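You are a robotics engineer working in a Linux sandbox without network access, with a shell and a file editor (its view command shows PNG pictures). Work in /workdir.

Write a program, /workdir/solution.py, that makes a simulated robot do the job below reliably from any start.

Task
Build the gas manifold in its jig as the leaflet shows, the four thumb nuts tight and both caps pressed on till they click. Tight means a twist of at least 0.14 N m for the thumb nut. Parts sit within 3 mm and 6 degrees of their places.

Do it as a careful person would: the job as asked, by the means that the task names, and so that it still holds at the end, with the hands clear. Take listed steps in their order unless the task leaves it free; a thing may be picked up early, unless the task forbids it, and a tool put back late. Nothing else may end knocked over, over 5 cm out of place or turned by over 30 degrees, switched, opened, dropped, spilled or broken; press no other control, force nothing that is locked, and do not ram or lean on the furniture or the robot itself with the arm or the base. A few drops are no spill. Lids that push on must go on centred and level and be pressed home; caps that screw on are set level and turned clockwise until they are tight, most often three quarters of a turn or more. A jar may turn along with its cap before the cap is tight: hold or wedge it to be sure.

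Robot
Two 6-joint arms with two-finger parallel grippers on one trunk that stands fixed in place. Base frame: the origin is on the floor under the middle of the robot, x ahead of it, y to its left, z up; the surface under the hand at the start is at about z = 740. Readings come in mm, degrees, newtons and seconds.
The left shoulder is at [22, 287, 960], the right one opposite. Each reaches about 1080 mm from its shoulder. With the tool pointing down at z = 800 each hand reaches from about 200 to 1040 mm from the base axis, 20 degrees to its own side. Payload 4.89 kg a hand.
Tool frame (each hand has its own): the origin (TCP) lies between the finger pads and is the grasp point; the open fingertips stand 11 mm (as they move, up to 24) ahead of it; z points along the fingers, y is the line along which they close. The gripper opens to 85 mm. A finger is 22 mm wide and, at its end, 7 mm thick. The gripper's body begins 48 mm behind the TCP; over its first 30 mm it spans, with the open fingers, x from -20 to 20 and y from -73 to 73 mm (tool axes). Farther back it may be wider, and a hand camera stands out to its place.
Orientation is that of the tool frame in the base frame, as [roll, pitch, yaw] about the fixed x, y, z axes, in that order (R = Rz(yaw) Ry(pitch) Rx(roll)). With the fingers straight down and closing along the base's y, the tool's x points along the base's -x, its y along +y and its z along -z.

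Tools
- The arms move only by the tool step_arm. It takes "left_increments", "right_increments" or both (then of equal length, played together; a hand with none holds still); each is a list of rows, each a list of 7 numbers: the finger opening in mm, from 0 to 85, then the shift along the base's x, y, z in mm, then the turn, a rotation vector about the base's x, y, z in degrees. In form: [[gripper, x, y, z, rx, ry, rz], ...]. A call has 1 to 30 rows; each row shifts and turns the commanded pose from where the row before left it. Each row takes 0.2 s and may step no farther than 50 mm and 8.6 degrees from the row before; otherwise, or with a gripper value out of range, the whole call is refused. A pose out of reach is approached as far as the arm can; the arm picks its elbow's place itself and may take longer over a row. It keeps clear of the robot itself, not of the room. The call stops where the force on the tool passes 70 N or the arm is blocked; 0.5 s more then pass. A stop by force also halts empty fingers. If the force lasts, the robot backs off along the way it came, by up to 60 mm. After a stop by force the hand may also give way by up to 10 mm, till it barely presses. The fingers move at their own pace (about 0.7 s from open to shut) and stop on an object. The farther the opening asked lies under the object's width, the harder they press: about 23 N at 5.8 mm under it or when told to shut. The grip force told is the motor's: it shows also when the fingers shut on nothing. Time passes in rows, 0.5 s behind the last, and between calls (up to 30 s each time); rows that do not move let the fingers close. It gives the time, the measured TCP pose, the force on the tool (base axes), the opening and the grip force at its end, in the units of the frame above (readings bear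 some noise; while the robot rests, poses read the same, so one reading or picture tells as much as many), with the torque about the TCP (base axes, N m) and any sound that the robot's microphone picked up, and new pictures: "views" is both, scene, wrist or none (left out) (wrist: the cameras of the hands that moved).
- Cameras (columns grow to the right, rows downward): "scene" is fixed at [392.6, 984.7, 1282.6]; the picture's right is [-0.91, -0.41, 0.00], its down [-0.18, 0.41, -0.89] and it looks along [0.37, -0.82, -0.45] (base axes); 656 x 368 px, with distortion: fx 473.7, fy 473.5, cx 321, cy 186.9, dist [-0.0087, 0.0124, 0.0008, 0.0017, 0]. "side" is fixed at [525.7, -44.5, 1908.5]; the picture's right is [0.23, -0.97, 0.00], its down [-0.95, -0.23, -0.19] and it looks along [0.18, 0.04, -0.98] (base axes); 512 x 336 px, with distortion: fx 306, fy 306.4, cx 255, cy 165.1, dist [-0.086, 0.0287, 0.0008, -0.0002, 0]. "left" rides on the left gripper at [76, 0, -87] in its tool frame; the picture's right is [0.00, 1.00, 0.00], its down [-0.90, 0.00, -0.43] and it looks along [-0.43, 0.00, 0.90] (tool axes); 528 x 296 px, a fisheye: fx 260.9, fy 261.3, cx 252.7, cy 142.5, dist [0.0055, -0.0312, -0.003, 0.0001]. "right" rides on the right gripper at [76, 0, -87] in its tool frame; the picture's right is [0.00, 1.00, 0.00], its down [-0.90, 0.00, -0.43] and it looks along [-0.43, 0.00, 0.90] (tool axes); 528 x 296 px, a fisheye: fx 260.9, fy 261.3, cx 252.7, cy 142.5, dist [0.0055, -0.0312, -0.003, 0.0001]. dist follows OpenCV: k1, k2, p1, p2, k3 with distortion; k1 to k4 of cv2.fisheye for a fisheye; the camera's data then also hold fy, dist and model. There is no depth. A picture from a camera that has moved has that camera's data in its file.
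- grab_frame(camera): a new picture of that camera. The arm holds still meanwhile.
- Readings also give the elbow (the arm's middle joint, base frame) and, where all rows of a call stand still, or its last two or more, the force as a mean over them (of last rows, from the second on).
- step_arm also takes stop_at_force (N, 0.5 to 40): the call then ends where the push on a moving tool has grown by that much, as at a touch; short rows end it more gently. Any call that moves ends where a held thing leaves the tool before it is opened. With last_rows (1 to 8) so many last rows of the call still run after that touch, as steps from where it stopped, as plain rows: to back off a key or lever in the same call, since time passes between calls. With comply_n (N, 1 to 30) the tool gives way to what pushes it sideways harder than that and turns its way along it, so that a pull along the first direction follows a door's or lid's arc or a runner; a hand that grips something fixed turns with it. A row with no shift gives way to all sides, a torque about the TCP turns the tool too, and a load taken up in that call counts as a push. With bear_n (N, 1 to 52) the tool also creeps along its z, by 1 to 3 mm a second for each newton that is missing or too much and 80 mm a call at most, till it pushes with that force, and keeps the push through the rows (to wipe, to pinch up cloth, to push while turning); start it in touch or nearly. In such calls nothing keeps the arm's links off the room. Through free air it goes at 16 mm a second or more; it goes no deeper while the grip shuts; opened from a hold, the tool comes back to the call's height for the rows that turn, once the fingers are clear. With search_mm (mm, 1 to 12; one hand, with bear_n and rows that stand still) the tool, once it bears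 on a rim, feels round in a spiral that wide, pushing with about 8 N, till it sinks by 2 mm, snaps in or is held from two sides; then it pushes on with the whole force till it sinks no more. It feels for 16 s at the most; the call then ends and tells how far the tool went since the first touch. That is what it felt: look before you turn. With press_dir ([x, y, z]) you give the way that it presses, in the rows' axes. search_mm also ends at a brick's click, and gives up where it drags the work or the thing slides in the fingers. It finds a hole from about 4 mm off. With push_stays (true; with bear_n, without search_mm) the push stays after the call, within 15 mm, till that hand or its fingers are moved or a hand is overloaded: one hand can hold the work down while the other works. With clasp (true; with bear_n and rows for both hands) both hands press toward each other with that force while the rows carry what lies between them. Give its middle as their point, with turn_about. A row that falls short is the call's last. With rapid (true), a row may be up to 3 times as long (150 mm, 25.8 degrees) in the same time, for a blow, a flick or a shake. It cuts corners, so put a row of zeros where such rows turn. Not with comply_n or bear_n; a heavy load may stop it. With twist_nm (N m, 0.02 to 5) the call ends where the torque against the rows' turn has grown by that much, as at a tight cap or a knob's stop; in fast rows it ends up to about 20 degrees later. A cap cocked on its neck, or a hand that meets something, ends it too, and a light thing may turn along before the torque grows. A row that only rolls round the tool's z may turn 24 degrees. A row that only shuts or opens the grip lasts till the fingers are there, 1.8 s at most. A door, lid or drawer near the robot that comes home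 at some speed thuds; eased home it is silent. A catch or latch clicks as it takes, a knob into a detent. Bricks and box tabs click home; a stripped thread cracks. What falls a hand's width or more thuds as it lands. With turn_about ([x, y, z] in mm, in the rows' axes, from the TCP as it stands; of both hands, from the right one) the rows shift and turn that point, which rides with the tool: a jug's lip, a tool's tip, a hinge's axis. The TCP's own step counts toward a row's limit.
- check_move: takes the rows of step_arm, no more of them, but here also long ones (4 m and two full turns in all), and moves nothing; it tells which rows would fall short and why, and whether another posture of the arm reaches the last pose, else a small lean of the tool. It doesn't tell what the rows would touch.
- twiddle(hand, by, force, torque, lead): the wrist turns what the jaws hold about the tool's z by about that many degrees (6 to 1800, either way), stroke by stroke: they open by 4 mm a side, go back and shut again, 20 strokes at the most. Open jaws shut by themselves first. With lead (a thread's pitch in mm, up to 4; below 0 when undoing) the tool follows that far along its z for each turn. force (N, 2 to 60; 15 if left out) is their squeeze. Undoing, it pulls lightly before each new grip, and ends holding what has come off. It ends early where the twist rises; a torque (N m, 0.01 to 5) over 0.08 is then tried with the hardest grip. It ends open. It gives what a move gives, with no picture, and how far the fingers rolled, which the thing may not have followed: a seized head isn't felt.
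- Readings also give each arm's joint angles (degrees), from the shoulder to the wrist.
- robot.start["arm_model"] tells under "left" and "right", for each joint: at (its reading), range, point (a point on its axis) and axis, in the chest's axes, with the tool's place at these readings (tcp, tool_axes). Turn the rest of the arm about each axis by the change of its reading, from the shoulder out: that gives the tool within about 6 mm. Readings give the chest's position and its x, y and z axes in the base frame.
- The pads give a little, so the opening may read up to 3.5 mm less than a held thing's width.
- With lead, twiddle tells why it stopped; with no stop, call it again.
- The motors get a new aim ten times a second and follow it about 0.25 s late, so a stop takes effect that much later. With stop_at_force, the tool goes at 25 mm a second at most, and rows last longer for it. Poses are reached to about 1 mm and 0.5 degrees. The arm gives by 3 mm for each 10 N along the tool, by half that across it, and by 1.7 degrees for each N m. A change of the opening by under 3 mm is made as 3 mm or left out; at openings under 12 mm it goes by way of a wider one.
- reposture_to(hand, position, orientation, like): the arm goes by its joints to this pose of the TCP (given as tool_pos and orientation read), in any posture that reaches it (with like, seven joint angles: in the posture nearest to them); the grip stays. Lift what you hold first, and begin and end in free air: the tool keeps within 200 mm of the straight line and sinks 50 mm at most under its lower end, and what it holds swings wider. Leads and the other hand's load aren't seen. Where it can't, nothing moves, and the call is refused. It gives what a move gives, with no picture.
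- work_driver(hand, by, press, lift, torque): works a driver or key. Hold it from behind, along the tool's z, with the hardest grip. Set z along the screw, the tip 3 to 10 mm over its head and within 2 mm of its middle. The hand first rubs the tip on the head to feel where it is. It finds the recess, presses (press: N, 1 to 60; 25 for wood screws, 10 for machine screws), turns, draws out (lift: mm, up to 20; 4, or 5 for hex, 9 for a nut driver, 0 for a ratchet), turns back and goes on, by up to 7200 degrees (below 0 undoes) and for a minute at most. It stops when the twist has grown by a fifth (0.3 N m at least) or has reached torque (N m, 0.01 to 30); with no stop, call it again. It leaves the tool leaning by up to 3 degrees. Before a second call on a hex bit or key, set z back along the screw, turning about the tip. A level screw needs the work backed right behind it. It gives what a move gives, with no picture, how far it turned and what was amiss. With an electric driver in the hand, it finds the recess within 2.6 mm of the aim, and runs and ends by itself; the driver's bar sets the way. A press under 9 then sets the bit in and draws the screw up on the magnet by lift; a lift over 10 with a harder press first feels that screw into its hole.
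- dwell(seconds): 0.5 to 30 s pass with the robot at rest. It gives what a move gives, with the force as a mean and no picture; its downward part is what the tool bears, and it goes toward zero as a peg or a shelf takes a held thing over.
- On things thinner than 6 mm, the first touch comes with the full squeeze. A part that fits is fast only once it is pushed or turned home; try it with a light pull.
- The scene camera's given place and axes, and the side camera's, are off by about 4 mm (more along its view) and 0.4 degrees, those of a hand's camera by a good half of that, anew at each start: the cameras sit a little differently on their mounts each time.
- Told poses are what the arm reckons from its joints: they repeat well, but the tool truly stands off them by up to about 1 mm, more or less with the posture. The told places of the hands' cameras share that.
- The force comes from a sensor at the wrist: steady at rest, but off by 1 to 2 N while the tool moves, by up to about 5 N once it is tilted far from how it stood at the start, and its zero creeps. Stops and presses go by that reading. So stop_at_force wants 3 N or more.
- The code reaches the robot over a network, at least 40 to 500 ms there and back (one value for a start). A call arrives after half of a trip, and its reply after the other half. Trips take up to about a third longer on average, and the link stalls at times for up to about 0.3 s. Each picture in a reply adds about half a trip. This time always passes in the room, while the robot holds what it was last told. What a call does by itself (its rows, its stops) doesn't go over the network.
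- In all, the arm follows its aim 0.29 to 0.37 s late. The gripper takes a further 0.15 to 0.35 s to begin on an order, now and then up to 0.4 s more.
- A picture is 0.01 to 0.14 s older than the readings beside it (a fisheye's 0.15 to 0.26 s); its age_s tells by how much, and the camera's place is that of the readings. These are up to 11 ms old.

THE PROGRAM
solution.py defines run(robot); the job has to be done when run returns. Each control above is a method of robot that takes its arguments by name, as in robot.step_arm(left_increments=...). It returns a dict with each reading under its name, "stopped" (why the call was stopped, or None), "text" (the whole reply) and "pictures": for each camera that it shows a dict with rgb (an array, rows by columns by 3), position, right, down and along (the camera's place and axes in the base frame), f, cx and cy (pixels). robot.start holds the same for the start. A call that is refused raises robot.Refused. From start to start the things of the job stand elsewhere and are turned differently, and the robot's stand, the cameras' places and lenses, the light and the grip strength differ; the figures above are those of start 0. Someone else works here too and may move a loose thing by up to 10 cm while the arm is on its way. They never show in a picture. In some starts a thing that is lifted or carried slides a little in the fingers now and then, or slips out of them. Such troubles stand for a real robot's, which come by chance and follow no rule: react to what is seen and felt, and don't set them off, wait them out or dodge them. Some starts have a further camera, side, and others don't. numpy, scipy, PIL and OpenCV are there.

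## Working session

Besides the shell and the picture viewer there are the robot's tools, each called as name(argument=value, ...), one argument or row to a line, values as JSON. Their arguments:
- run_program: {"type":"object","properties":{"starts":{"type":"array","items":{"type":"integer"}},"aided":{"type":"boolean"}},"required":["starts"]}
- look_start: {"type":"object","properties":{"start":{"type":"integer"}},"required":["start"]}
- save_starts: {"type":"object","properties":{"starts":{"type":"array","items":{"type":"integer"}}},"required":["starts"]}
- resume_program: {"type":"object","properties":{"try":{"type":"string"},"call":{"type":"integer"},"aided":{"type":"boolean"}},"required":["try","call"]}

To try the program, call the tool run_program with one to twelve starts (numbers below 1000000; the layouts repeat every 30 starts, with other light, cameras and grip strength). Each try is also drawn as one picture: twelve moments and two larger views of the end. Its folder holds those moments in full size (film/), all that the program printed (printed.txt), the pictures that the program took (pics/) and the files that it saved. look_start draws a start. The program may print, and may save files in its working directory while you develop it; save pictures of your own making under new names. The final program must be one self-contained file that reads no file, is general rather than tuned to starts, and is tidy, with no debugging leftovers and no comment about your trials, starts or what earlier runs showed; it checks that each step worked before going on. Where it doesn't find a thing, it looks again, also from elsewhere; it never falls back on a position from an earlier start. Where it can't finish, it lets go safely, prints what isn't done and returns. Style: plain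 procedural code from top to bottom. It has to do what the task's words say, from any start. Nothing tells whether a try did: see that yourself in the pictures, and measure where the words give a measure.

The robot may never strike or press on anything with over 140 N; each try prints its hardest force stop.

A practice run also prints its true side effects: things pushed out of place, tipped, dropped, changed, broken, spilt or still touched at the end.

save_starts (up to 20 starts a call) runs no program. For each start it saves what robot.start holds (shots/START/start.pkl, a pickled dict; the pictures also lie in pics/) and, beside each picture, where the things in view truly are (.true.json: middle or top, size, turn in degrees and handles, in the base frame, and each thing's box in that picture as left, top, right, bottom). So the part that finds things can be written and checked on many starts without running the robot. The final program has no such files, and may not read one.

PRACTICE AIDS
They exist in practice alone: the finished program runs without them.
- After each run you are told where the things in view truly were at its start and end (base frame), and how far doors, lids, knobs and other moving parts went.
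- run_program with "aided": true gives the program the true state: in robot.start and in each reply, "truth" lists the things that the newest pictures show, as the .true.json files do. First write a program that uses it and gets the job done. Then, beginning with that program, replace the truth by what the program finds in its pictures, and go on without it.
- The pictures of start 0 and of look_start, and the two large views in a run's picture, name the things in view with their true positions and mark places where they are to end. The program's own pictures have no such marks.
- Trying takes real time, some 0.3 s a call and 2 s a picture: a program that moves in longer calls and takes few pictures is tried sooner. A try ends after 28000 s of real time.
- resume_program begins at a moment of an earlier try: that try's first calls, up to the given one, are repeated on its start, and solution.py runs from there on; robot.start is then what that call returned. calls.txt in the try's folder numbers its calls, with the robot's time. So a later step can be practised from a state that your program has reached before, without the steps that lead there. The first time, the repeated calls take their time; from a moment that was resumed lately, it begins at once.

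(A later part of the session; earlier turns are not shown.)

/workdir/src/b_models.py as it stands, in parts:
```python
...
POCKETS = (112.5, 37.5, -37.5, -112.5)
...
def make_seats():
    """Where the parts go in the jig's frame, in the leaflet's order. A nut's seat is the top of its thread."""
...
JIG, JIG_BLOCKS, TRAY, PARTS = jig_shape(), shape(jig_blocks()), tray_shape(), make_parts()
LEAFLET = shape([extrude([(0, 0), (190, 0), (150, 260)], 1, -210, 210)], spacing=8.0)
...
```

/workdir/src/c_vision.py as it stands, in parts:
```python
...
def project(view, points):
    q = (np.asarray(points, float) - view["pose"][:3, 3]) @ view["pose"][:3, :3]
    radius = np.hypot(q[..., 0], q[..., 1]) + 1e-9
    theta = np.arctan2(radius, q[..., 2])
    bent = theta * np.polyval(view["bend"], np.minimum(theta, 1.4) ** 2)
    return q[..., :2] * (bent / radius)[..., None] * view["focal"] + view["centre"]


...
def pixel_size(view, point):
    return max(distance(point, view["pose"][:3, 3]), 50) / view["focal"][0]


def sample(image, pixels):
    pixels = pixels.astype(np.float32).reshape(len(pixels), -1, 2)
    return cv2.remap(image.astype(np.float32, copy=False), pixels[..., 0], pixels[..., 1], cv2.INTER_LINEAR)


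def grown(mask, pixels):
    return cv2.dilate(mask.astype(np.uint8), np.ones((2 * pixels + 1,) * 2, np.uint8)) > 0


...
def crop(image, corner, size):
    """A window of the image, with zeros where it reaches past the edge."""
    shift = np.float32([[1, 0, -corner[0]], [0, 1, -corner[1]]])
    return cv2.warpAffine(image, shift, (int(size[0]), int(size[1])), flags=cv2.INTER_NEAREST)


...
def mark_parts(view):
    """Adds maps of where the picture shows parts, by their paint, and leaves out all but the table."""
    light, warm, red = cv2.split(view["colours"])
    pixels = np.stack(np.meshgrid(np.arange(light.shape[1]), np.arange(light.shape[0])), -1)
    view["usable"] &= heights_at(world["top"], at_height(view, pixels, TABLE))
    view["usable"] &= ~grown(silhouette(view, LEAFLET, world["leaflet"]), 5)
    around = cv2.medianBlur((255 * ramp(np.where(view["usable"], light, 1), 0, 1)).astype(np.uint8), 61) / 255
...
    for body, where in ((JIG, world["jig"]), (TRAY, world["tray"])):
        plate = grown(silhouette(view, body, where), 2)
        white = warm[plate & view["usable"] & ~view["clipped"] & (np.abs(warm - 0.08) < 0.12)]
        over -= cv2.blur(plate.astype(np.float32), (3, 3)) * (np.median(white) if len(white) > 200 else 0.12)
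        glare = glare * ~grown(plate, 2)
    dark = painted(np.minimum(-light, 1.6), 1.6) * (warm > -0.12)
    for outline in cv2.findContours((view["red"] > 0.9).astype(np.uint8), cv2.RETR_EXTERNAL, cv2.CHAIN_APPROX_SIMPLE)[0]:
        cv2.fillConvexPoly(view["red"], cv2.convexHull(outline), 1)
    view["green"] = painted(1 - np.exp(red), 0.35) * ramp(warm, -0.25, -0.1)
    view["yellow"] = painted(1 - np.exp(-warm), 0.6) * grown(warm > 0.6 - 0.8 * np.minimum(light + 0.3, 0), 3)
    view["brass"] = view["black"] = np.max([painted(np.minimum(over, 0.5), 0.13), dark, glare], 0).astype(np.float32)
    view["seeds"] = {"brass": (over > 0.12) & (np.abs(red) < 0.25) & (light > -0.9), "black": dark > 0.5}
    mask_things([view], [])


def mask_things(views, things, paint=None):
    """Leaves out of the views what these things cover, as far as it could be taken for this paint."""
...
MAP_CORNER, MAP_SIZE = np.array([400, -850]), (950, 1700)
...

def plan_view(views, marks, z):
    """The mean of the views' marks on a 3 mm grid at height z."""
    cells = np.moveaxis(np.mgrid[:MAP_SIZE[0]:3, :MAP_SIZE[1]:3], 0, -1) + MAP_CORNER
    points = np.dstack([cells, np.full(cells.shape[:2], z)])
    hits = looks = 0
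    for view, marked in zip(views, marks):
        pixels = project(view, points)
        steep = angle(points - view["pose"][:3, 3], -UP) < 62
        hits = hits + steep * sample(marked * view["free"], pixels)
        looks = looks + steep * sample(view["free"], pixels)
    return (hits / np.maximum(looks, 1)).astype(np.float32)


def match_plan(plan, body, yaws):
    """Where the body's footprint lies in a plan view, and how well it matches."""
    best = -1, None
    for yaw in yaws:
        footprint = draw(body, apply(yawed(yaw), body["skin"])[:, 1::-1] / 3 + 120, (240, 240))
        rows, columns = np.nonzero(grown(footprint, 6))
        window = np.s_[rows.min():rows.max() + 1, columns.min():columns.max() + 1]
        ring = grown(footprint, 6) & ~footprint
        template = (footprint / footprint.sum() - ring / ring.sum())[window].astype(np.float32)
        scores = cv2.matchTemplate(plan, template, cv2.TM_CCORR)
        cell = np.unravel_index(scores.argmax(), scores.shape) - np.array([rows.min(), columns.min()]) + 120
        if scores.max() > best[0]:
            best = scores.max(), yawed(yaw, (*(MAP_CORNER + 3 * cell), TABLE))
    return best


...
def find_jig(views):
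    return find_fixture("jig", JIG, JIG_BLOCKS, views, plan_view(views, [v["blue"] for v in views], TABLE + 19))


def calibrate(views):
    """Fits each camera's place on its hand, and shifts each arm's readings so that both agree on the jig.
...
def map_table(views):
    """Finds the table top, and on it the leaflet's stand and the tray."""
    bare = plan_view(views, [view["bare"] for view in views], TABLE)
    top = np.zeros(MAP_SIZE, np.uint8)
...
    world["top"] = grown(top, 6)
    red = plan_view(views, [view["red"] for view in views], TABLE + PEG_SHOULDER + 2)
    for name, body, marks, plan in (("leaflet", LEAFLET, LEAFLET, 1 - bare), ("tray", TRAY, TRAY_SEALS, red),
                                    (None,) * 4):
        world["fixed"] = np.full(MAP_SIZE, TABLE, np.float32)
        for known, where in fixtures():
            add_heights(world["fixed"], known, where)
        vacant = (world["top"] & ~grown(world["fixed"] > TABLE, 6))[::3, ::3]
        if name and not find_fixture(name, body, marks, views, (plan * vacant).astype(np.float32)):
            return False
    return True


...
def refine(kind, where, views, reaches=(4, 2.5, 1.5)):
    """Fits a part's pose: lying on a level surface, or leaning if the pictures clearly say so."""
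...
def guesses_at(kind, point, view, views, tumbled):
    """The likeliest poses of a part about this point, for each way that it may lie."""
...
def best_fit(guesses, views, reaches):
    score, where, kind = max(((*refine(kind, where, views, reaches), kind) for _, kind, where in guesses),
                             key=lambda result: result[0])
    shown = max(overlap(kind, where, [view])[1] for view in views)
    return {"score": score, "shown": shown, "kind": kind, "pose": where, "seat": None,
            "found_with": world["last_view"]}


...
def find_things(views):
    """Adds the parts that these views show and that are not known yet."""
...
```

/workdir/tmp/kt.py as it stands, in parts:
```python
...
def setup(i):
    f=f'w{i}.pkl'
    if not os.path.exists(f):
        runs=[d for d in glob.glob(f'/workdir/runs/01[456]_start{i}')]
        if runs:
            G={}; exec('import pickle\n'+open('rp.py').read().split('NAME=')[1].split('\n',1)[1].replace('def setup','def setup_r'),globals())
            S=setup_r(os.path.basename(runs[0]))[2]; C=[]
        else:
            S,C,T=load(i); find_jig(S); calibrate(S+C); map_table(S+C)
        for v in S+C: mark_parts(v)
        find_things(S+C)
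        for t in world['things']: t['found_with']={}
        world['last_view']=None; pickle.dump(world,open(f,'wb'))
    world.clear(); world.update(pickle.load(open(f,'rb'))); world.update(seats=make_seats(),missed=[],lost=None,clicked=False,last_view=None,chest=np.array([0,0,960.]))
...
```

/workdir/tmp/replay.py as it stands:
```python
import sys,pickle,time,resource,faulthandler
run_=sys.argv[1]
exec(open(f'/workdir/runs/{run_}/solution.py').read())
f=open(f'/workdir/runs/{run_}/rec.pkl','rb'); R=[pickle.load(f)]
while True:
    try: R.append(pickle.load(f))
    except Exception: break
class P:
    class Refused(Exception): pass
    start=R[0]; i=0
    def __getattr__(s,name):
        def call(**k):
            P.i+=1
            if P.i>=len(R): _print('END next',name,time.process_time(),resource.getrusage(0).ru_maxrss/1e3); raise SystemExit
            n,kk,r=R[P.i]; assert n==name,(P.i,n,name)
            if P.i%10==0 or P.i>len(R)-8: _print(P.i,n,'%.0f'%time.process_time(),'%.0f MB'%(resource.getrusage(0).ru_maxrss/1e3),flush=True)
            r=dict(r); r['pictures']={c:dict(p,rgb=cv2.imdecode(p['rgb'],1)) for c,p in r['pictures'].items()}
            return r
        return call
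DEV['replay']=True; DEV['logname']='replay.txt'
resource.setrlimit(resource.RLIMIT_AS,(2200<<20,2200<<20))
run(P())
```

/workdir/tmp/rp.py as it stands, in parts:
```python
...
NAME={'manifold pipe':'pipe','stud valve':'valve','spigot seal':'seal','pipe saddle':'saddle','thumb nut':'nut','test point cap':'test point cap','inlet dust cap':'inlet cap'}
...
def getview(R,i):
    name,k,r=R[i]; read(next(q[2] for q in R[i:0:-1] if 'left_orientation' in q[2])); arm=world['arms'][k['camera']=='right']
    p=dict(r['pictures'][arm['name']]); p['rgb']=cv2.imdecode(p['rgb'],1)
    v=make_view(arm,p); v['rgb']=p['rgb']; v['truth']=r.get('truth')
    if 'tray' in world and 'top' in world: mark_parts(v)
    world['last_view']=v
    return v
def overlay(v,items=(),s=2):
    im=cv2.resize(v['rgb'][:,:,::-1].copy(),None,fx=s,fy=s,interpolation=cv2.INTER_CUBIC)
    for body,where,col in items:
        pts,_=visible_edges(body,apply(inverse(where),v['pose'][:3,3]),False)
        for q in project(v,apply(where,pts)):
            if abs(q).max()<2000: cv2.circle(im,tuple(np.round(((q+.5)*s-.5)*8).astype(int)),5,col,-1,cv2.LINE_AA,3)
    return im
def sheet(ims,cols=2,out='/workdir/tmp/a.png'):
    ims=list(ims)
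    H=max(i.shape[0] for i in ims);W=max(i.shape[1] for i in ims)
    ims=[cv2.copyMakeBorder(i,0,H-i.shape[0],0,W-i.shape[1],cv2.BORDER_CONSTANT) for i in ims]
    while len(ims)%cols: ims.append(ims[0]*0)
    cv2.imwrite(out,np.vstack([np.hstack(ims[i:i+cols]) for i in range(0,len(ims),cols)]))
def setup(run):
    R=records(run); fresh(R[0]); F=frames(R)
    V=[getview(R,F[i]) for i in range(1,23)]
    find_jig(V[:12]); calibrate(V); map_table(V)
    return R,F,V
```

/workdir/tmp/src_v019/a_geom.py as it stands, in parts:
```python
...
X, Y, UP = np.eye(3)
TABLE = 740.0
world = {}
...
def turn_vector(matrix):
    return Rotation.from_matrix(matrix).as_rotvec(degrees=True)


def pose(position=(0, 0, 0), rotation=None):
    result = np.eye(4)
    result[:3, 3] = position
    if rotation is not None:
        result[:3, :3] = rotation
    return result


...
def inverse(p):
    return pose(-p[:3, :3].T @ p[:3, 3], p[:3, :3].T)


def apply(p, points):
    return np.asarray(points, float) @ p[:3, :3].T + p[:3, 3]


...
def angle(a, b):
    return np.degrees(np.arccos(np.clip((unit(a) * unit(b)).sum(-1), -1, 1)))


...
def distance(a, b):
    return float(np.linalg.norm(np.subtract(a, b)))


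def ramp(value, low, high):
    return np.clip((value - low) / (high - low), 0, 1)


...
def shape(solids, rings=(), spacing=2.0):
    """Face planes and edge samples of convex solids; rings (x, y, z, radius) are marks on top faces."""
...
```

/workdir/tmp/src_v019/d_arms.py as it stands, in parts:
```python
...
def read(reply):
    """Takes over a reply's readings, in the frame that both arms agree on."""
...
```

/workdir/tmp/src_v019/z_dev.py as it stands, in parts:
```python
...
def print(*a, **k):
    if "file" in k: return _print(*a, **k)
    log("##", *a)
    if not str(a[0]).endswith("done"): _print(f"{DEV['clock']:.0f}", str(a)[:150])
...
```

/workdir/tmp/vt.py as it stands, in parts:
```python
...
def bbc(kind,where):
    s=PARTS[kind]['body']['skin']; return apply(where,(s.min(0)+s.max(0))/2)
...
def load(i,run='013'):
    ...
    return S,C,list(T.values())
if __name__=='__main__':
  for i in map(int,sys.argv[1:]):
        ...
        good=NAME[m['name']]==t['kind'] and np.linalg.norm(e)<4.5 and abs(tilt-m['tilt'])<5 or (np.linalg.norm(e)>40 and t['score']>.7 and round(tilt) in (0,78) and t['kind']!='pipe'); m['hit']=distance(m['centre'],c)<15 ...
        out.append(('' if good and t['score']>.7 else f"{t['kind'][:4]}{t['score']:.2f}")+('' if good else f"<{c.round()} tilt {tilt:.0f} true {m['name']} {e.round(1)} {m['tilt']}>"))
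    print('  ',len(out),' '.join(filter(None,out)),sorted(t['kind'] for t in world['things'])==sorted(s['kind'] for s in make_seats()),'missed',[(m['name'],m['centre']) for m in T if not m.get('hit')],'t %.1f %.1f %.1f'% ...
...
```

View /workdir/tmp/a.png

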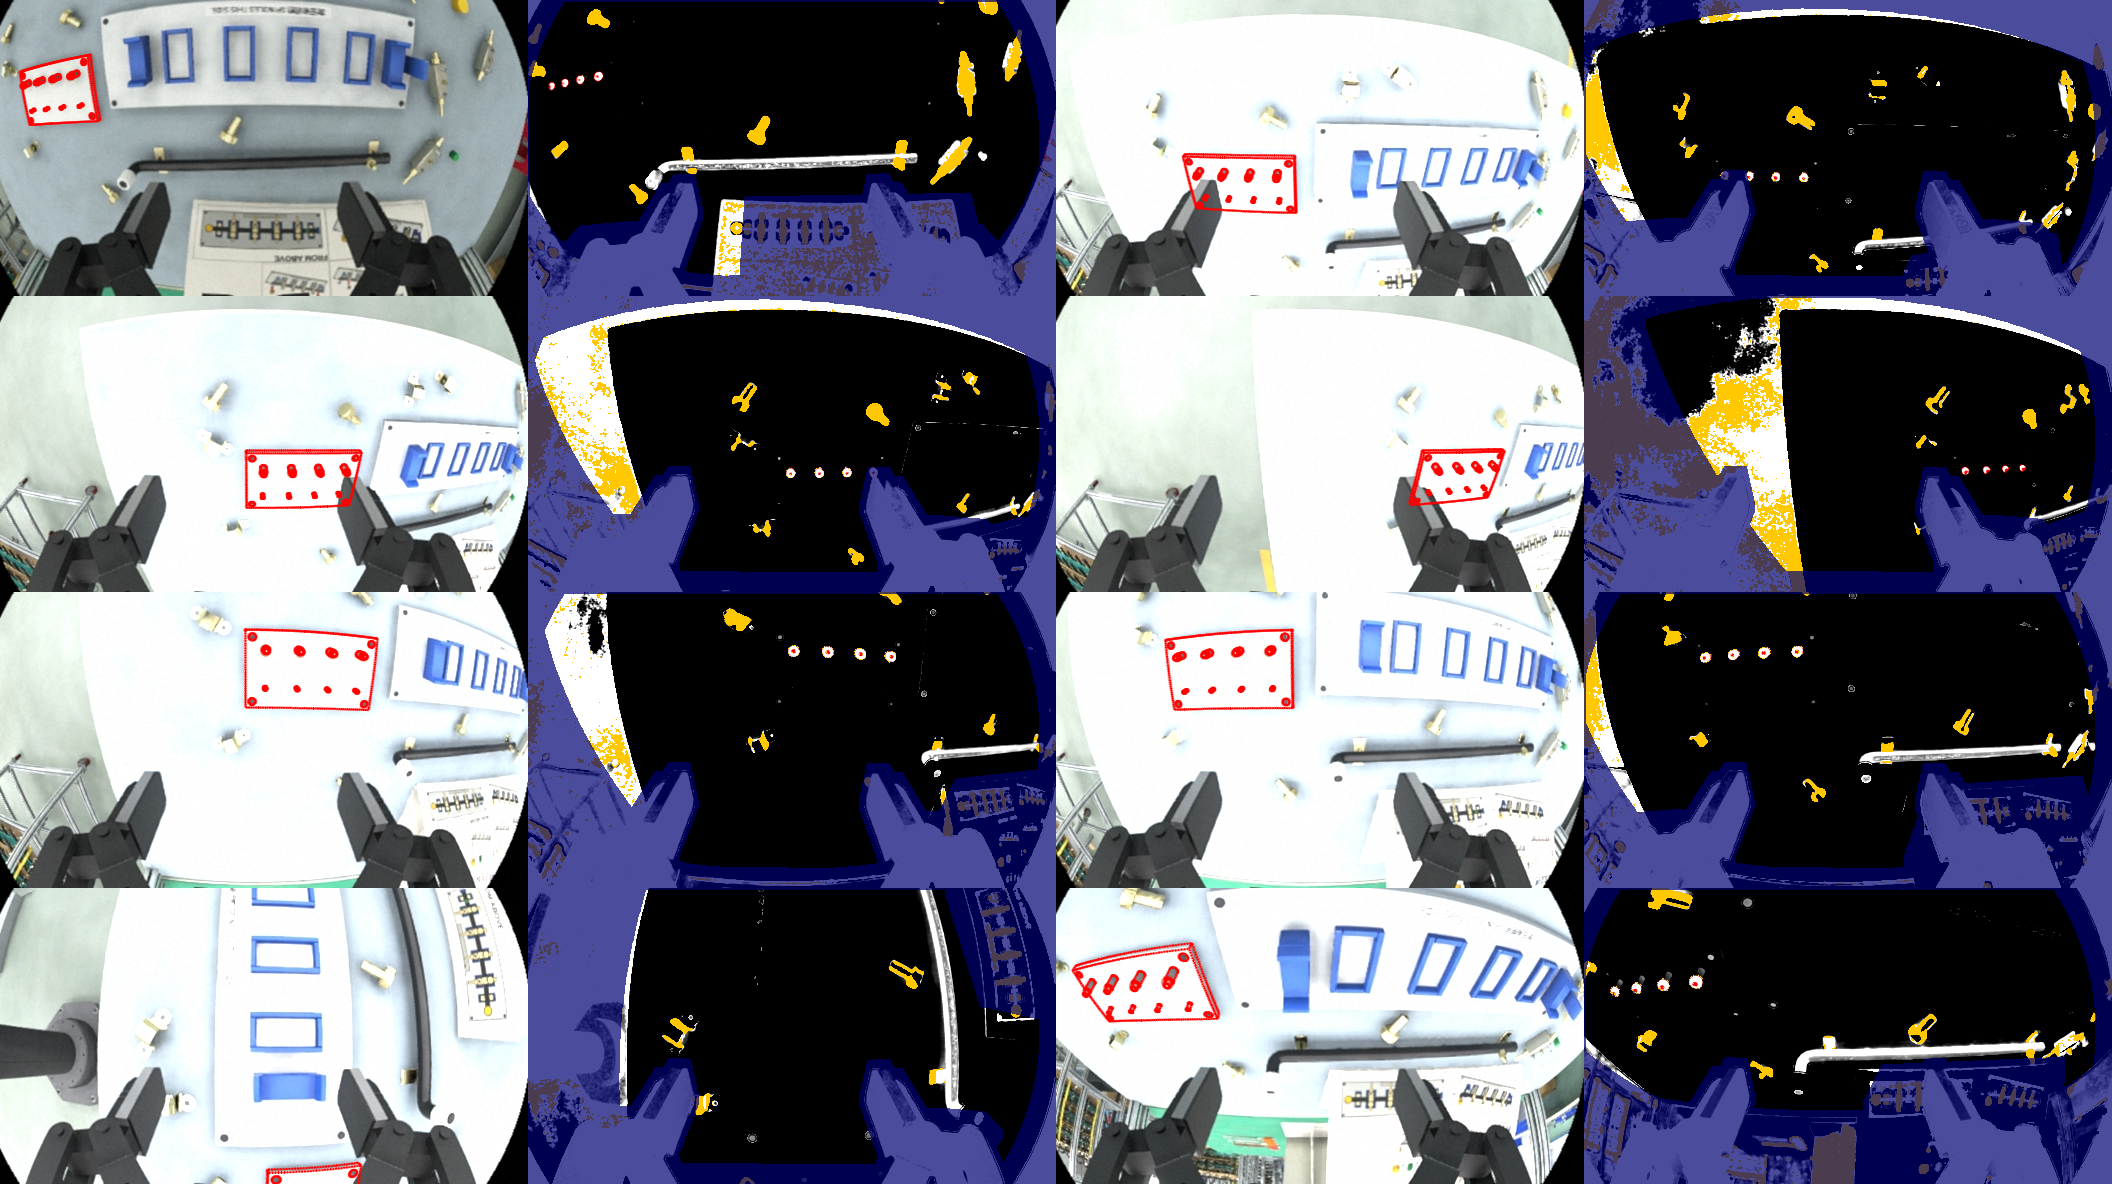

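```bash
cd /workdir; pkill -f replay.py; python - <<'EOF'
p='src/c_vision.py'; s=open(p).read()
old=s[s.index("def plan_view("):s.index("def match_plan(")]
new='''def plan_view(views, marks, z):
    """The mean of the views' marks on a 3 mm grid at height z. What is washed out counts for little."""
    cells = np.moveaxis(np.mgrid[:MAP_SIZE[0]:3, :MAP_SIZE[1]:3], 0, -1) + MAP_CORNER
    points = np.dstack([cells, np.full(cells.shape[:2], z)])
    hits = looks = 0
    for view, marked in zip(views, marks):
        pixels, weights = project(view, points), view["free"] * (1 - 0.8 * view["glare"])
        steep = angle(points - view["pose"][:3, 3], -UP) < 62
        hits = hits + steep * sample(marked * weights, pixels)
        looks = looks + steep * sample(weights, pixels)
    return (hits / np.maximum(looks, 0.2)).astype(np.float32)


'''
s=s.replace(old,new)
s=s.replace('''    top = np.zeros(MAP_SIZE, np.uint8)
    cv2.fillConvexPoly(top, cv2.convexHull(cv2.findNonZero((~grown(bare < 0.4, 5)).astype(np.uint8))) * 3, 1)
''','''    patches = ndimage.label(~grown(bare < 0.4, 1))[0]
    inner = ~grown(patches != np.bincount(patches[patches > 0]).argmax(), 4)
    top = np.zeros(MAP_SIZE, np.uint8)
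    cv2.fillConvexPoly(top, cv2.convexHull(cv2.findNonZero(inner.astype(np.uint8))) * 3, 1)
''')
open(p,'w').write(s)
EOF
cd tmp; cat vt.py | head -40; cat > st.py <<'EOF'
"""survey test on all layouts; GAIN=l,r overexposes"""
import sys,glob,os
exec(open('vt.py').read().split("if __name__")[0])
exec(open('rp.py').read().split('NAME=')[1].split('\n',1)[1].replace('def setup','def setup_r').replace('def sheet','def sheet_r'))
GAIN=list(map(float,os.environ.get('GAIN','0,0').split(',')))
_mv=make_view
def make_view(arm,p):
    g=GAIN[arm['side']<0]
    if g:
        if 'gain' not in arm: arm['gain']=g/np.median(p['rgb'][30:170,150:380,0])
        p=dict(p,rgb=np.clip(p['rgb']*arm['gain'],0,255).astype(np.uint8))
    return _mv(arm,p)
def world_for(i):
    runs=sorted(glob.glob(f'/workdir/runs/01[45679]_start{i}')+glob.glob(f'/workdir/runs/020_start{i}'))
    if runs:
        R,F,S=setup_r(os.path.basename(runs[-1])); T={}
        for v in S:
            for t in v['truth'] or []:
                if t['name'] in NAME: T[t['name'],tuple(t['centre'])]=t
        T=list(T.values())
    else:
        S,C,T=load(i); find_jig(S); calibrate(S+C); map_table(S+C); S=S+C
    for v in S: mark_parts(v)
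    return S,T
if __name__=='__main__':
  for i in map(int,sys.argv[1:]):
    S,T=world_for(i); t2=time.time(); find_things(S); out=[]
    for t in world['things']:
        c=bbc(t['kind'],t['pose']); m=min(T,key=lambda u:distance(u['centre'],c)); e=c-m['centre']; tilt=angle(t['pose'][:3,2],UP)
        good=NAME[m['name']]==t['kind'] and np.linalg.norm(e)<4.5 and abs(tilt-m['tilt'])<5 or (np.linalg.norm(e)>40 and t['score']>.7 and round(tilt) in (0,78) and t['kind']!='pipe'); m['hit']=distance(m['centre'],c)<15 or m.get('hit')
        out.append(('' if good and t['score']>.7 else f"{t['kind'][:4]}{t['score']:.2f}")+('' if good else f"<{c.round()} tilt {tilt:.0f} true {m['name']} {e.round(1)} {m['tilt']}>"))
    rel=lambda n:((inverse(world['jig'])@world[n])[:2,3].round(),round(turn_vector(world[n][:3,:3])[2]))
    xs,ys=np.nonzero(world['top'])
    print(i,len(out),' '.join(filter(None,out)),sorted(t['kind'] for t in world['things'])==sorted(s['kind'] for s in make_seats()),'missed',[(m['name'],m['centre']) for m in T if not m.get('hit')],'t %.1f'%(time.time()-t2),*rel('tray'),*rel('leaflet'),np.array([xs.min()+400,xs.max()+400,ys.min()-850,ys.max()-850]),flush=True)
    for t in world['things']: t['found_with']={}
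    world['last_view']=None
    if not any(GAIN): pickle.dump(world,open(f'w{i}.pkl','wb'))
EOF
export OMP_NUM_THREADS=1; (python st.py 35 58 29 5 > o1.txt 2>&1 &  python st.py 32 40 21 28 >o2.txt 2>&1; wait); cat o1.txt o2.txt | sed 's/  */ /g'
```

```text
import sys,time,pickle,glob
exec(''.join(open(f).read() for f in sorted(glob.glob('/workdir/src/[a-f]_*.py'))))
from show import sheet
np.set_printoptions(precision=2,suppress=True,linewidth=170)
NAME={'manifold pipe':'pipe','stud valve':'valve','spigot seal':'seal','pipe saddle':'saddle','thumb nut':'nut','test point cap':'test point cap','inlet dust cap':'inlet cap'}
def bbc(kind,where):
    s=PARTS[kind]['body']['skin']; return apply(where,(s.min(0)+s.max(0))/2)
def paint(v,things,s=2):
    im=cv2.resize(v['rgb'][:,:,::-1].copy(),None,fx=s,fy=s,interpolation=cv2.INTER_CUBIC)
    m=cv2.resize((~v['usable']).astype(np.uint8),None,fx=s,fy=s)>0; im[m]=im[m]*.6+(60,0,60)
    for b,w,o in [(b,w,False) for b,w in fixtures()]+[(PARTS[t['kind']]['body'],t['pose'],True) for t in things]:
        p,_=visible_edges(b,apply(inverse(w),v['pose'][:3,3]),o)
        for u in project(v,apply(w,p)):
            u=np.round((u+.5)*s-.5).astype(int)
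            if 0<=u[0]<im.shape[1] and 0<=u[1]<im.shape[0]: im[u[1],u[0]]=(0,0,255) if o else (0,255,0)
    return im[::-1,::-1]
def load(i,run='013'):
    world.clear(); world['things']=[]; world['last_view']={}; world['seats']=make_seats(); world['arms']=[dict(name=n,mount=np.eye(4),offset=np.zeros(3),bias=np.zeros(3),table=None,load=None,grip=85,side=1 if n=='left' else -1) for n in('left','right')]
    S=[];C=[];T={}
    for k,L in(('s',S),('c',C)):
      for arm in world['arms']:
        n=arm['name']
        for j in (range(6) if k=='s' else (4,3,0,1,2)):
            d=pickle.load(open(f'/workdir/runs/{run}_start{i}/{n}_{k}{j}.pkl','rb')); l=d['last']
            arm['tool']=pose(l[n+'_tool_pos'],Rotation.from_euler('xyz',l[n+'_orientation'],degrees=True).as_matrix()); arm['opening']=l[n+'_opening']
            v=make_view(arm,d['pic']); v['rgb']=d['pic']['rgb']; v['tab']=arm['table']; L.append(v)
            for t in d['truth']:
                if t['name'] in NAME: T[t['name'],tuple(t['centre'])]=t
    return S,C,list(T.values())
if __name__=='__main__':
  for i in map(int,sys.argv[1:]):
    t0=time.time(); S,C,T=load(i); t1=time.time()
    ok=find_jig(S); calibrate(S+C); ok2=map_table(S+C); t2=time.time()
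    print(i,ok,ok2,end=' ')
    for v in S+C: mark_parts(v)
    find_things(S+C); t3=time.time()
    out=[]
    for t in world['things']:
        c=bbc(t['kind'],t['pose']); m=min(T,key=lambda u:distance(u['centre'],c)); e=c-m['centre']; tilt=angle(t['pose'][:3,2],UP)
        good=NAME[m['name']]==t['kind'] and np.linalg.norm(e)<4.5 and abs(tilt-m['tilt'])<5 or (np.linalg.norm(e)>40 and t['score']>.7 and round(tilt) in (0,78) and t['kind']!='pipe'); m['hit']=distance(m['centre'],c)<15 or m.get('hit')
35 16 pipe0.69 seal0.70 test0.69 sadd0.61 nut0.65 nut0.61 nut0.56 nut0.55 False missed [('pipe saddle', [777.0, -302.0, 752.0]), ('pipe saddle', [939.0, -280.0, 752.0]), ('pipe saddle', [673.0, 48.0, 752.0])] t 25.2 [ 34. -336.] 0 [235. 93.] -3 [ 610 1243 -487 788]
58 19 pipe0.68 True missed [] t 10.0 [ 35. -338.] 0 [215. -30.] -4 [ 613 1285 -436 849]
29 19 True missed [] t 10.6 [ 35. -338.] 0 [187. -49.] -1 [ 613 1279 -538 737]
5 19 True missed [] t 10.7 [ 35. -337.] 0 [235. 93.] -3 [ 616 1279 -484 785]
32 19 pipe0.70 True missed [] t 10.8 [ 34. -337.] 0 [265. 62.] -7 [ 616 1273 -634 638]
40 19 pipe0.68 True missed [] t 10.0 [ 35. -338.] 0 [241. 86.] 1 [ 664 1276 -532 737]
21 19 True missed [] t 10.5 [ 35. -338.] 0 [ 256. -100.] 7 [ 616 1258 -586 686]
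28 19 pipe0.69 True missed [] t 11.0 [ 35. -337.] 0 [214. -30.] -4 [ 616 1279 -436 836]
```

```bash
cd /workdir/tmp; cat > q5.py <<'EOF'
exec(open('rp.py').read())
R,F,V=setup('019_start35')
ims=[]
def cropv(v,pt,im,r=32):
    u=project(v,np.array(pt,float)); return cv2.resize(crop(im,np.round(u).astype(int)-r,(2*r,2*r)),None,fx=4,fy=4,interpolation=cv2.INTER_CUBIC)
for i,pt in [(7,(673,48,752)),(7,(691,-18,752)),(8,(777,-302,752)),(11,(777,-302,752)),(11,(939,-280,752)),(13,(673,48,752))]:
    v=getview(R,F[i]); light=v['colours'][...,0]
    k=int(22/pixel_size(v,np.array(pt,float)))|1
    hat=light-cv2.morphologyEx(light,cv2.MORPH_OPEN,cv2.getStructuringElement(cv2.MORPH_ELLIPSE,(k,k)))
    g=lambda m:np.dstack([np.clip(m,0,1)*255]*3).astype(np.uint8)
    ims.append([cropv(v,pt,np.clip((v['rgb'][:,:,::-1].astype(float)-155)*2.55,0,255).astype(np.uint8)),cropv(v,pt,g(v['brass'])),cropv(v,pt,g(hat/0.15))])
v=getview(R,F[6]); 
sheet([r[j] for j in range(3) for r in ims],6)
a=cv2.imread('a.png'); b=overlay(v,[(LEAFLET,world['leaflet'],(0,0,255))],1); c=overlay(getview(R,F[5]),[(LEAFLET,world['leaflet'],(0,0,255))],1); sheet([a,np.hstack([b,c])],1)
EOF
python q5.py
```

```text
(no output)
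```

View /workdir/tmp/a.png

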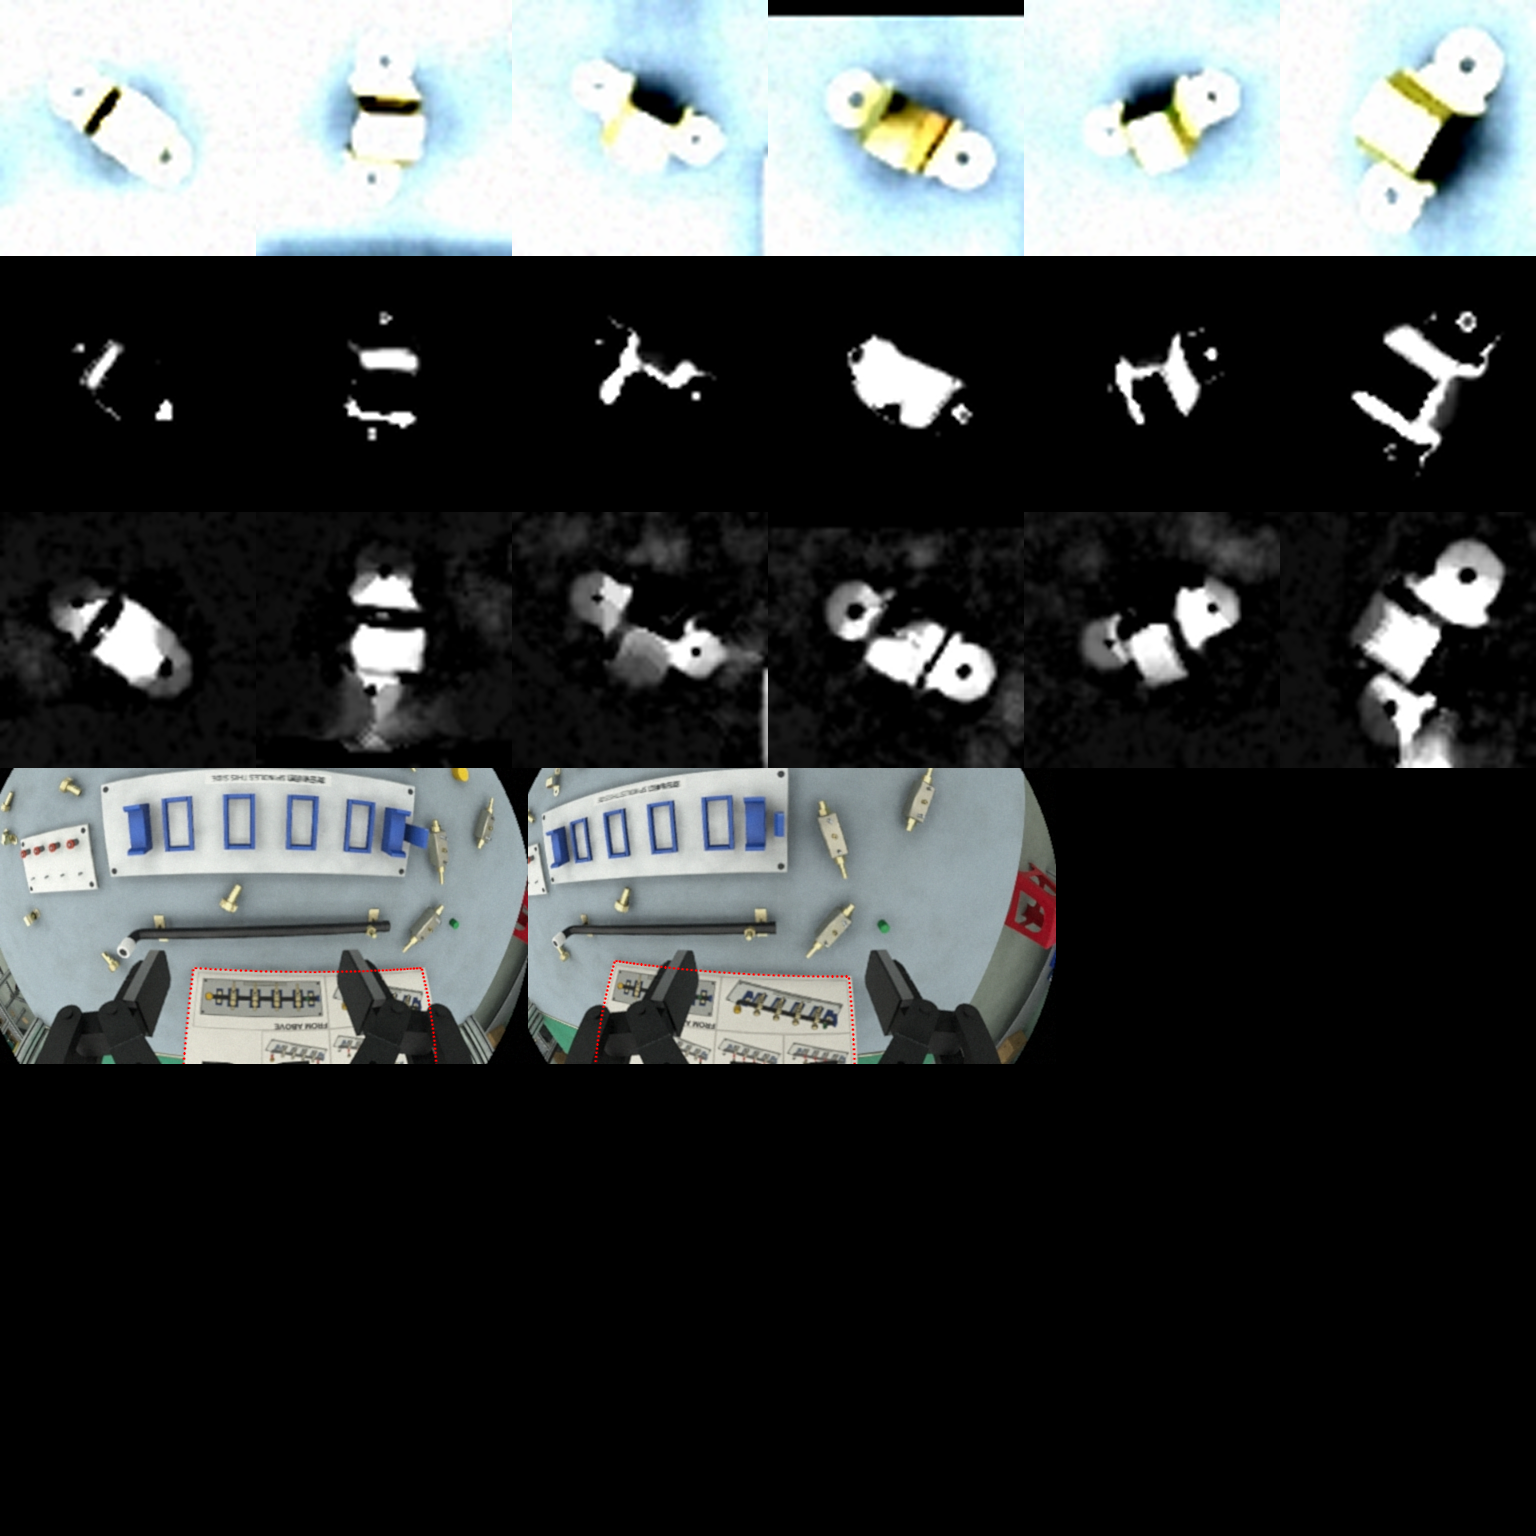

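```bash
cd /workdir; python - <<'EOF'
p='src/c_vision.py'; s=open(p).read()
s=s.replace('''    over, glare = warm.copy(), ramp(light - around + 0.06 * view["glare"], 0.09, 0.16)
''','''    size = int(24 * view["focal"][0] / max(view["pose"][2, 3] - TABLE, 100)) | 1
    peaks = cv2.morphologyEx(light, cv2.MORPH_TOPHAT, cv2.getStructuringElement(cv2.MORPH_ELLIPSE, (size, size)))
    over, glare = warm.copy(), np.maximum(ramp(light - around, 0.08, 0.16), view["glare"] * ramp(peaks, 0.03, 0.07))
''')
open(p,'w').write(s)
EOF
cd tmp; export OMP_NUM_THREADS=1; (python st.py 35 58 29 21 > o1.txt 2>&1 &  GAIN=225,240 python st.py 2 3 7 8 12 >o2.txt 2>&1; wait); cat o1.txt o2.txt | sed 's/  */ /g'
```

```text
35 19 pipe0.69 seal0.70 test0.69 sadd0.62 True missed [] t 12.8 [ 34. -336.] 0 [235. 93.] -3 [ 610 1243 -487 788]
58 19 pipe0.68 True missed [] t 11.0 [ 35. -338.] 0 [215. -30.] -4 [ 613 1285 -436 849]
29 19 True missed [] t 11.2 [ 35. -338.] 0 [187. -49.] -1 [ 613 1279 -538 737]
21 19 True missed [] t 10.0 [ 35. -338.] 0 [ 256. -100.] 7 [ 616 1258 -586 686]
2 19 pipe0.68 sadd0.62 True missed [] t 12.5 [ 35. -336.] 0 [266. 63.] -7 [ 613 1228 -634 635]
3 19 True missed [] t 11.9 [ 34. -337.] 0 [225. -51.] -3 [ 610 1279 -535 734]
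7 18 False missed [('thumb nut', [868.0, -345.0, 757.0])] t 15.9 [ 34. -336.] 0 [194. 97.] 4 [ 613 1243 -583 686]
8 19 True missed [] t 30.2 [ 34. -336.] 0 [247. 33.] -3 [ 541 1270 -850 734]
12 19 sadd0.67 True missed [] t 12.0 [ 34. -337.] 0 [259. 22.] 8 [ 610 1252 -532 737]
```

```bash
cd /workdir; grep -E "found valve.*tilt 90|found valve.*tilt [0-9]+ s.*tilt (8|9)[0-9]" runs/019_start{35,58,32,40}/log.txt | sed 's/  */ /g' | cut -c1-140; grep -E "found seal.*\] tilt (8|9)[0-9].? shown" runs/019_start{32,40}/log.txt | sed 's/  */ /g' | cut -c1-140 | head -20; grep DROP runs/019_*/log.txt
```

```text
runs/019_start35/log.txt:[252 c126 p47] found valve [779. 239. 772.] tilt 0 s0.80 true-est [ 0.5 5.9 -7.7] tilt 90 shown 1.00
runs/019_start35/log.txt:[298 c151 p59] found valve [778. 241. 772.] tilt 0 s0.83 true-est [ 1.2 4.2 -8.1] tilt 90 shown 0.96
runs/019_start58/log.txt:[553 c253 p64] found valve [757. 290. 764.] tilt 90 s0.67 true-est [-1. -0.5 0.1] tilt 90 shown 0.96
runs/019_start58/log.txt:[601 c260 p67] found valve [756. 289. 764.] tilt 90 s0.76 true-est [-0.4 -0. -0. ] tilt 90 shown 0.99
runs/019_start58/log.txt:[645 c285 p79] found valve [749. 284. 772.] tilt 0 s0.71 true-est [ 6.9 5. -7.8] tilt 90 shown 0.98
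runs/019_start58/log.txt:[681 c290 p81] found valve [757. 289. 764.] tilt 90 s0.77 true-est [-1.1 0. 0.1] tilt 90 shown 0.99
runs/019_start58/log.txt:[739 c322 p96] found valve [757. 283. 772.] tilt 0 s0.78 true-est [-0.7 6.3 -7.9] tilt 90 shown 1.00
runs/019_start58/log.txt:[787 c329 p99] found valve [756. 289. 764.] tilt 90 s0.74 true-est [-0.4 -0.1 -0.1] tilt 90 shown 0.99
runs/019_start58/log.txt:[829 c354 p111] found valve [756. 286. 772.] tilt 0 s0.73 true-est [ 0.2 3.1 -7.9] tilt 90 shown 1.00
runs/019_start58/log.txt:[867 c359 p113] found valve [757. 289. 764.] tilt 90 s0.77 true-est [-1. -0. 0.2] tilt 90 shown 0.99
runs/019_start58/log.txt:[925 c391 p128] found valve [747. 282. 772.] tilt 0 s0.66 true-est [ 9. 6.9 -8.1] tilt 90 shown 0.95
runs/019_start58/log.txt:[964 c396 p130] found valve [757. 288. 764.] tilt 90 s0.76 true-est [-1. 0.6 0.2] tilt 90 shown 0.99
runs/019_start58/log.txt:[1024 c428 p145] found valve [757. 290. 764.] tilt 90 s0.62 true-est [-0.9 -0.6 0.1] tilt 90 shown 0.97
runs/019_start58/log.txt:[1071 c435 p148] found valve [757. 283. 772.] tilt 0 s0.76 true-est [-0.5 6.2 -7.9] tilt 90 shown 1.00
runs/019_start58/log.txt:[1150 c468 p163] found valve [757. 290. 764.] tilt 90 s0.73 true-est [-0.6 -0.8 0. ] tilt 90 shown 0.94
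runs/019_start58/log.txt:[1267 c516 p180] found valve [756. 285. 772.] tilt 0 s0.73 true-est [ 0.2 3.9 -7.8] tilt 90 shown 1.00
runs/019_start58/log.txt:[1299 c521 p182] found valve [757. 289. 764.] tilt 90 s0.76 true-est [-1.3 -0.3 0.1] tilt 90 shown 0.99
runs/019_start58/log.txt:[1360 c553 p197] found valve [757. 283. 772.] tilt 0 s0.76 true-est [-0.8 6.4 -7.8] tilt 90 shown 1.00
runs/019_start58/log.txt:[1407 c560 p200] found valve [757. 284. 772.] tilt 0 s0.71 true-est [-0.7 5.2 -7.6] tilt 90 shown 1.00
runs/019_start58/log.txt:[1416 c564 p202] found valve [756. 283. 772.] tilt 0 s0.73 true-est [-0. 5.8 -7.8] tilt 90 shown 1.00
runs/019_start58/log.txt:[1454 c586 p204] found valve [694. 165. 760.] tilt 0 s0.86 true-est [ 6.5 1.9 -7.7] tilt 90 shown 1.00
runs/019_start58/log.txt:[1480 c602 p206] found valve [691. 166. 760.] tilt 0 s0.83 true-est [ 6.8 0.3 -8.1] tilt 90 shown 1.00
runs/019_start58/log.txt:[1514 c615 p208] found valve [695. 167. 752.] tilt 90 s0.82 true-est [ 0.2 -1.6 0.4] tilt 90 shown 1.00
runs/019_start58/log.txt:[1559 c640 p210] found valve [697. 237. 752.] tilt 90 s0.81 true-est [-0.9 0.5 0.4] tilt 90 shown 1.00
runs/019_start58/log.txt:[1598 c665 p212] found valve [695. 236. 752.] tilt 90 s0.81 true-est [-0.1 -0.3 0.4] tilt 90 shown 1.00
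runs/019_start58/log.txt:[1637 c690 p214] found valve [696. 237. 752.] tilt 90 s0.82 true-est [-1. 0.2 0.4] tilt 90 shown 1.00
runs/019_start32/log.txt:[352 c185 p48] found seal [776. 102. 759.] tilt 90 s0.75 true-est [-0.4 -1.7 -0.9] tilt 90 shown 0.99
runs/019_start32/log.txt:[492 c267 p62] found seal [777. 102. 759.] tilt 90 s0.90 true-est [-0.6 -1.8 -0.9] tilt 90 shown 1.00
runs/019_start32/log.txt:[540 c294 p64] found seal [ 715. -120. 747.] tilt 90 s0.81 true-est [-0. -1.1 -0.9] tilt 90 shown 0.99
runs/019_start32/log.txt:[563 c310 p66] found seal [ 715. -120. 747.] tilt 90 s0.80 true-est [-0.2 -0.6 -0.9] tilt 90 shown 1.00
runs/019_start32/log.txt:[586 c326 p68] found seal [ 715. -120. 747.] tilt 90 s0.80 true-est [-0.5 -0.5 -0.9] tilt 90 shown 0.99
runs/019_start32/log.txt:[610 c342 p70] found seal [ 716. -120. 747.] tilt 90 s0.78 true-est [-0.7 -0.2 -0.9] tilt 90 shown 0.99
runs/019_start32/log.txt:[641 c359 p72] found seal [ 715. -119. 747.] tilt 90 s0.82 true-est [-0. -1.1 -0.9] tilt 90 shown 1.00
runs/019_start32/log.txt:[665 c375 p74] found seal [ 716. -118. 747.] tilt 90 s0.81 true-est [ 0.3 -1.6 -0.9] tilt 90 shown 1.00
runs/019_start32/log.txt:[690 c391 p76] found seal [ 716. -119. 747.] tilt 90 s0.79 true-est [ 0.1 -1.4 -0.9] tilt 90 shown 0.99
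runs/019_start32/log.txt:[720 c406 p78] found seal [ 716. -120. 747.] tilt 90 s0.76 true-est [ 0. -0.5 -0.9] tilt 90 shown 0.99
runs/019_start32/log.txt:[745 c422 p80] found seal [ 716. -120. 747.] tilt 90 s0.82 true-est [-0.3 -0.4 -0.9] tilt 90 shown 1.00
runs/019_start32/log.txt:[777 c439 p82] found seal [ 716. -119. 747.] tilt 90 s0.82 true-est [-0.4 -0.7 -0.9] tilt 90 shown 0.99
runs/019_start32/log.txt:[801 c455 p84] found seal [ 717. -119. 747.] tilt 90 s0.84 true-est [ 0.4 -0.6 -0.9] tilt 90 shown 0.99
runs/019_start32/log.txt:[830 c469 p86] found seal [ 717. -120. 747.] tilt 90 s0.81 true-est [-0.1 -0.8 -0.9] tilt 90 shown 1.00
runs/019_start32/log.txt:[854 c485 p88] found seal [ 714. -118. 747.] tilt 90 s0.80 true-est [-0.2 0. -0.9] tilt 90 shown 1.00
runs/019_start32/log.txt:[875 c498 p90] found seal [ 715. -118. 747.] tilt 90 s0.78 true-est [-0.9 -0.1 -0.9] tilt 90 shown 1.00
runs/019_start32/log.txt:[900 c513 p92] found seal [ 715. -118. 747.] tilt 90 s0.79 true-est [-0.9 -0.2 -0.9] tilt 90 shown 0.99
runs/019_start32/log.txt:[924 c529 p94] found seal [ 715. -118. 747.] tilt 90 s0.78 true-est [-1. -0.2 -0.9] tilt 90 shown 1.00
runs/019_start32/log.txt:[950 c545 p96] found seal [ 716. -117. 747.] tilt 90 s0.77 true-est [-0.5 -0.5 -0.9] tilt 90 shown 0.99
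runs/019_start32/log.txt:[979 c561 p98] found seal [ 716. -117. 747.] tilt 90 s0.79 true-est [-0.8 -0.7 -0.9] tilt 90 shown 1.00
runs/019_start32/log.txt:[329 c175 p45] DROP seal [ 0.3 89.5 71.6]
runs/019_start35/log.txt:[236 c117 p44] DROP valve [-35.6  69.2  56.6]
runs/019_start40/log.txt:[353 c183 p45] DROP seal [ 1.2 57.9 70.7]
runs/019_start40/log.txt:[493 c264 p58] DROP seal [  0.2 -43.1  72.6]
runs/019_start58/log.txt:[190 c83 p28] DROP valve [-31.6  91.2  84.6]
```

```bash
cd /workdir/tmp; cat > q6.py <<'EOF'
exec(open('rp.py').read())
def bbc(kind,where):
    s=PARTS[kind]['body']['skin']; return apply(where,(s.min(0)+s.max(0))/2)
def cropv(v,pt,im,s,r=75):
    u=project(v,np.array(pt,float)); r=int(r/pixel_size(v,pt)); return cv2.resize(crop(im,np.round(u*s).astype(int)-r*s,(2*r*s,2*r*s)),(330,330),interpolation=cv2.INTER_AREA)
ims=[]
for run,cases in (('019_start35',[((45,46,47),(779,245,764))]),('019_start58',[((201,202),(756,289,764)),((203,204),(700,167,752)),((205,206),(698,166,752))])):
  R,F,V=setup(run)
  for idx,pt in cases:
    vs=[getview(R,F[i]) for i in idx]; pt=np.array(pt,float)
    world['things']=[dict(kind='valve',pose=world['jig']@pose((0,y,12))) for y in POCKETS if any(t['name']=='stud valve' and distance(t['centre'],apply(world['jig'],(-7.5,y,32)))<4 for v in vs for t in v['truth'])]
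    mask_things(vs,world['things'],'brass')
    G=guesses_at('valve',pt,vs[-1],vs,False); res=[]
    for k in range(3):
        g=sorted(G[4*k:4*k+4],key=lambda g:-g[0]); r=[refine('valve',x[2],vs,(5,3,1.5)) for x in g]
        print(run,idx,k,np.round([x[0] for x in g],2),np.round([x[0] for x in r],2),[bbc('valve',x[1]).round() for x in r][:1])
        res.append(max(r,key=lambda x:x[0]))
    side=max(res[1:],key=lambda x:x[0])
    for v in vs[-2:]:
        ims.append(cropv(v,pt,overlay(v,[(PARTS['valve']['body'],res[0][1],(0,0,255)),(PARTS['valve']['body'],side[1],(0,160,0))],3),3))
        ims.append(cropv(v,pt,np.dstack([v['brass']*v['known']*255+80*(1-v['known']),v['brass']*v['known']*255,v['brass']*v['known']*255]).astype(np.uint8),1))
sheet(ims,4)
EOF
python q6.py
```

```text
019_start35 (45, 46, 47) 0 [0.75 0.74 0.72 0.72] [0.8  0.8  0.74 0.74] [array([779., 239., 772.])]
019_start35 (45, 46, 47) 1 [0.77 0.75 0.68 0.68] [0.77 0.77 0.68 0.68] [array([779., 245., 764.])]
019_start35 (45, 46, 47) 2 [0.71 0.71 0.7  0.53] [0.7  0.74 0.74 0.52] [array([794., 245., 764.])]
019_start58 (201, 202) 0 [0.73 0.67 0.58 0.56] [0.73 0.68 0.57 0.67] [array([756., 283., 772.])]
019_start58 (201, 202) 1 [0.71 0.61 0.59 0.58] [0.73 0.61 0.61 0.73] [array([757., 289., 764.])]
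019_start58 (201, 202) 2 [0.68 0.66 0.58 0.58] [0.66 0.66 0.62 0.56] [array([757., 282., 764.])]
019_start58 (203, 204) 0 [0.84 0.79 0.63 0.61] [0.86 0.8  0.8  0.86] [array([694., 165., 760.])]
019_start58 (203, 204) 1 [0.85 0.69 0.63 0.6 ] [0.83 0.67 0.59 0.63] [array([701., 167., 752.])]
019_start58 (203, 204) 2 [0.78 0.71 0.61 0.59] [0.76 0.73 0.76 0.63] [array([705., 152., 752.])]
019_start58 (205, 206) 0 [0.76 0.75 0.65 0.58] [0.82 0.78 0.78 0.78] [array([691., 166., 760.])]
019_start58 (205, 206) 1 [0.81 0.67 0.63 0.59] [0.81 0.67 0.65 0.81] [array([698., 166., 752.])]
019_start58 (205, 206) 2 [0.75 0.68 0.62 0.58] [0.75 0.7  0.75 0.54] [array([702., 151., 752.])]
```

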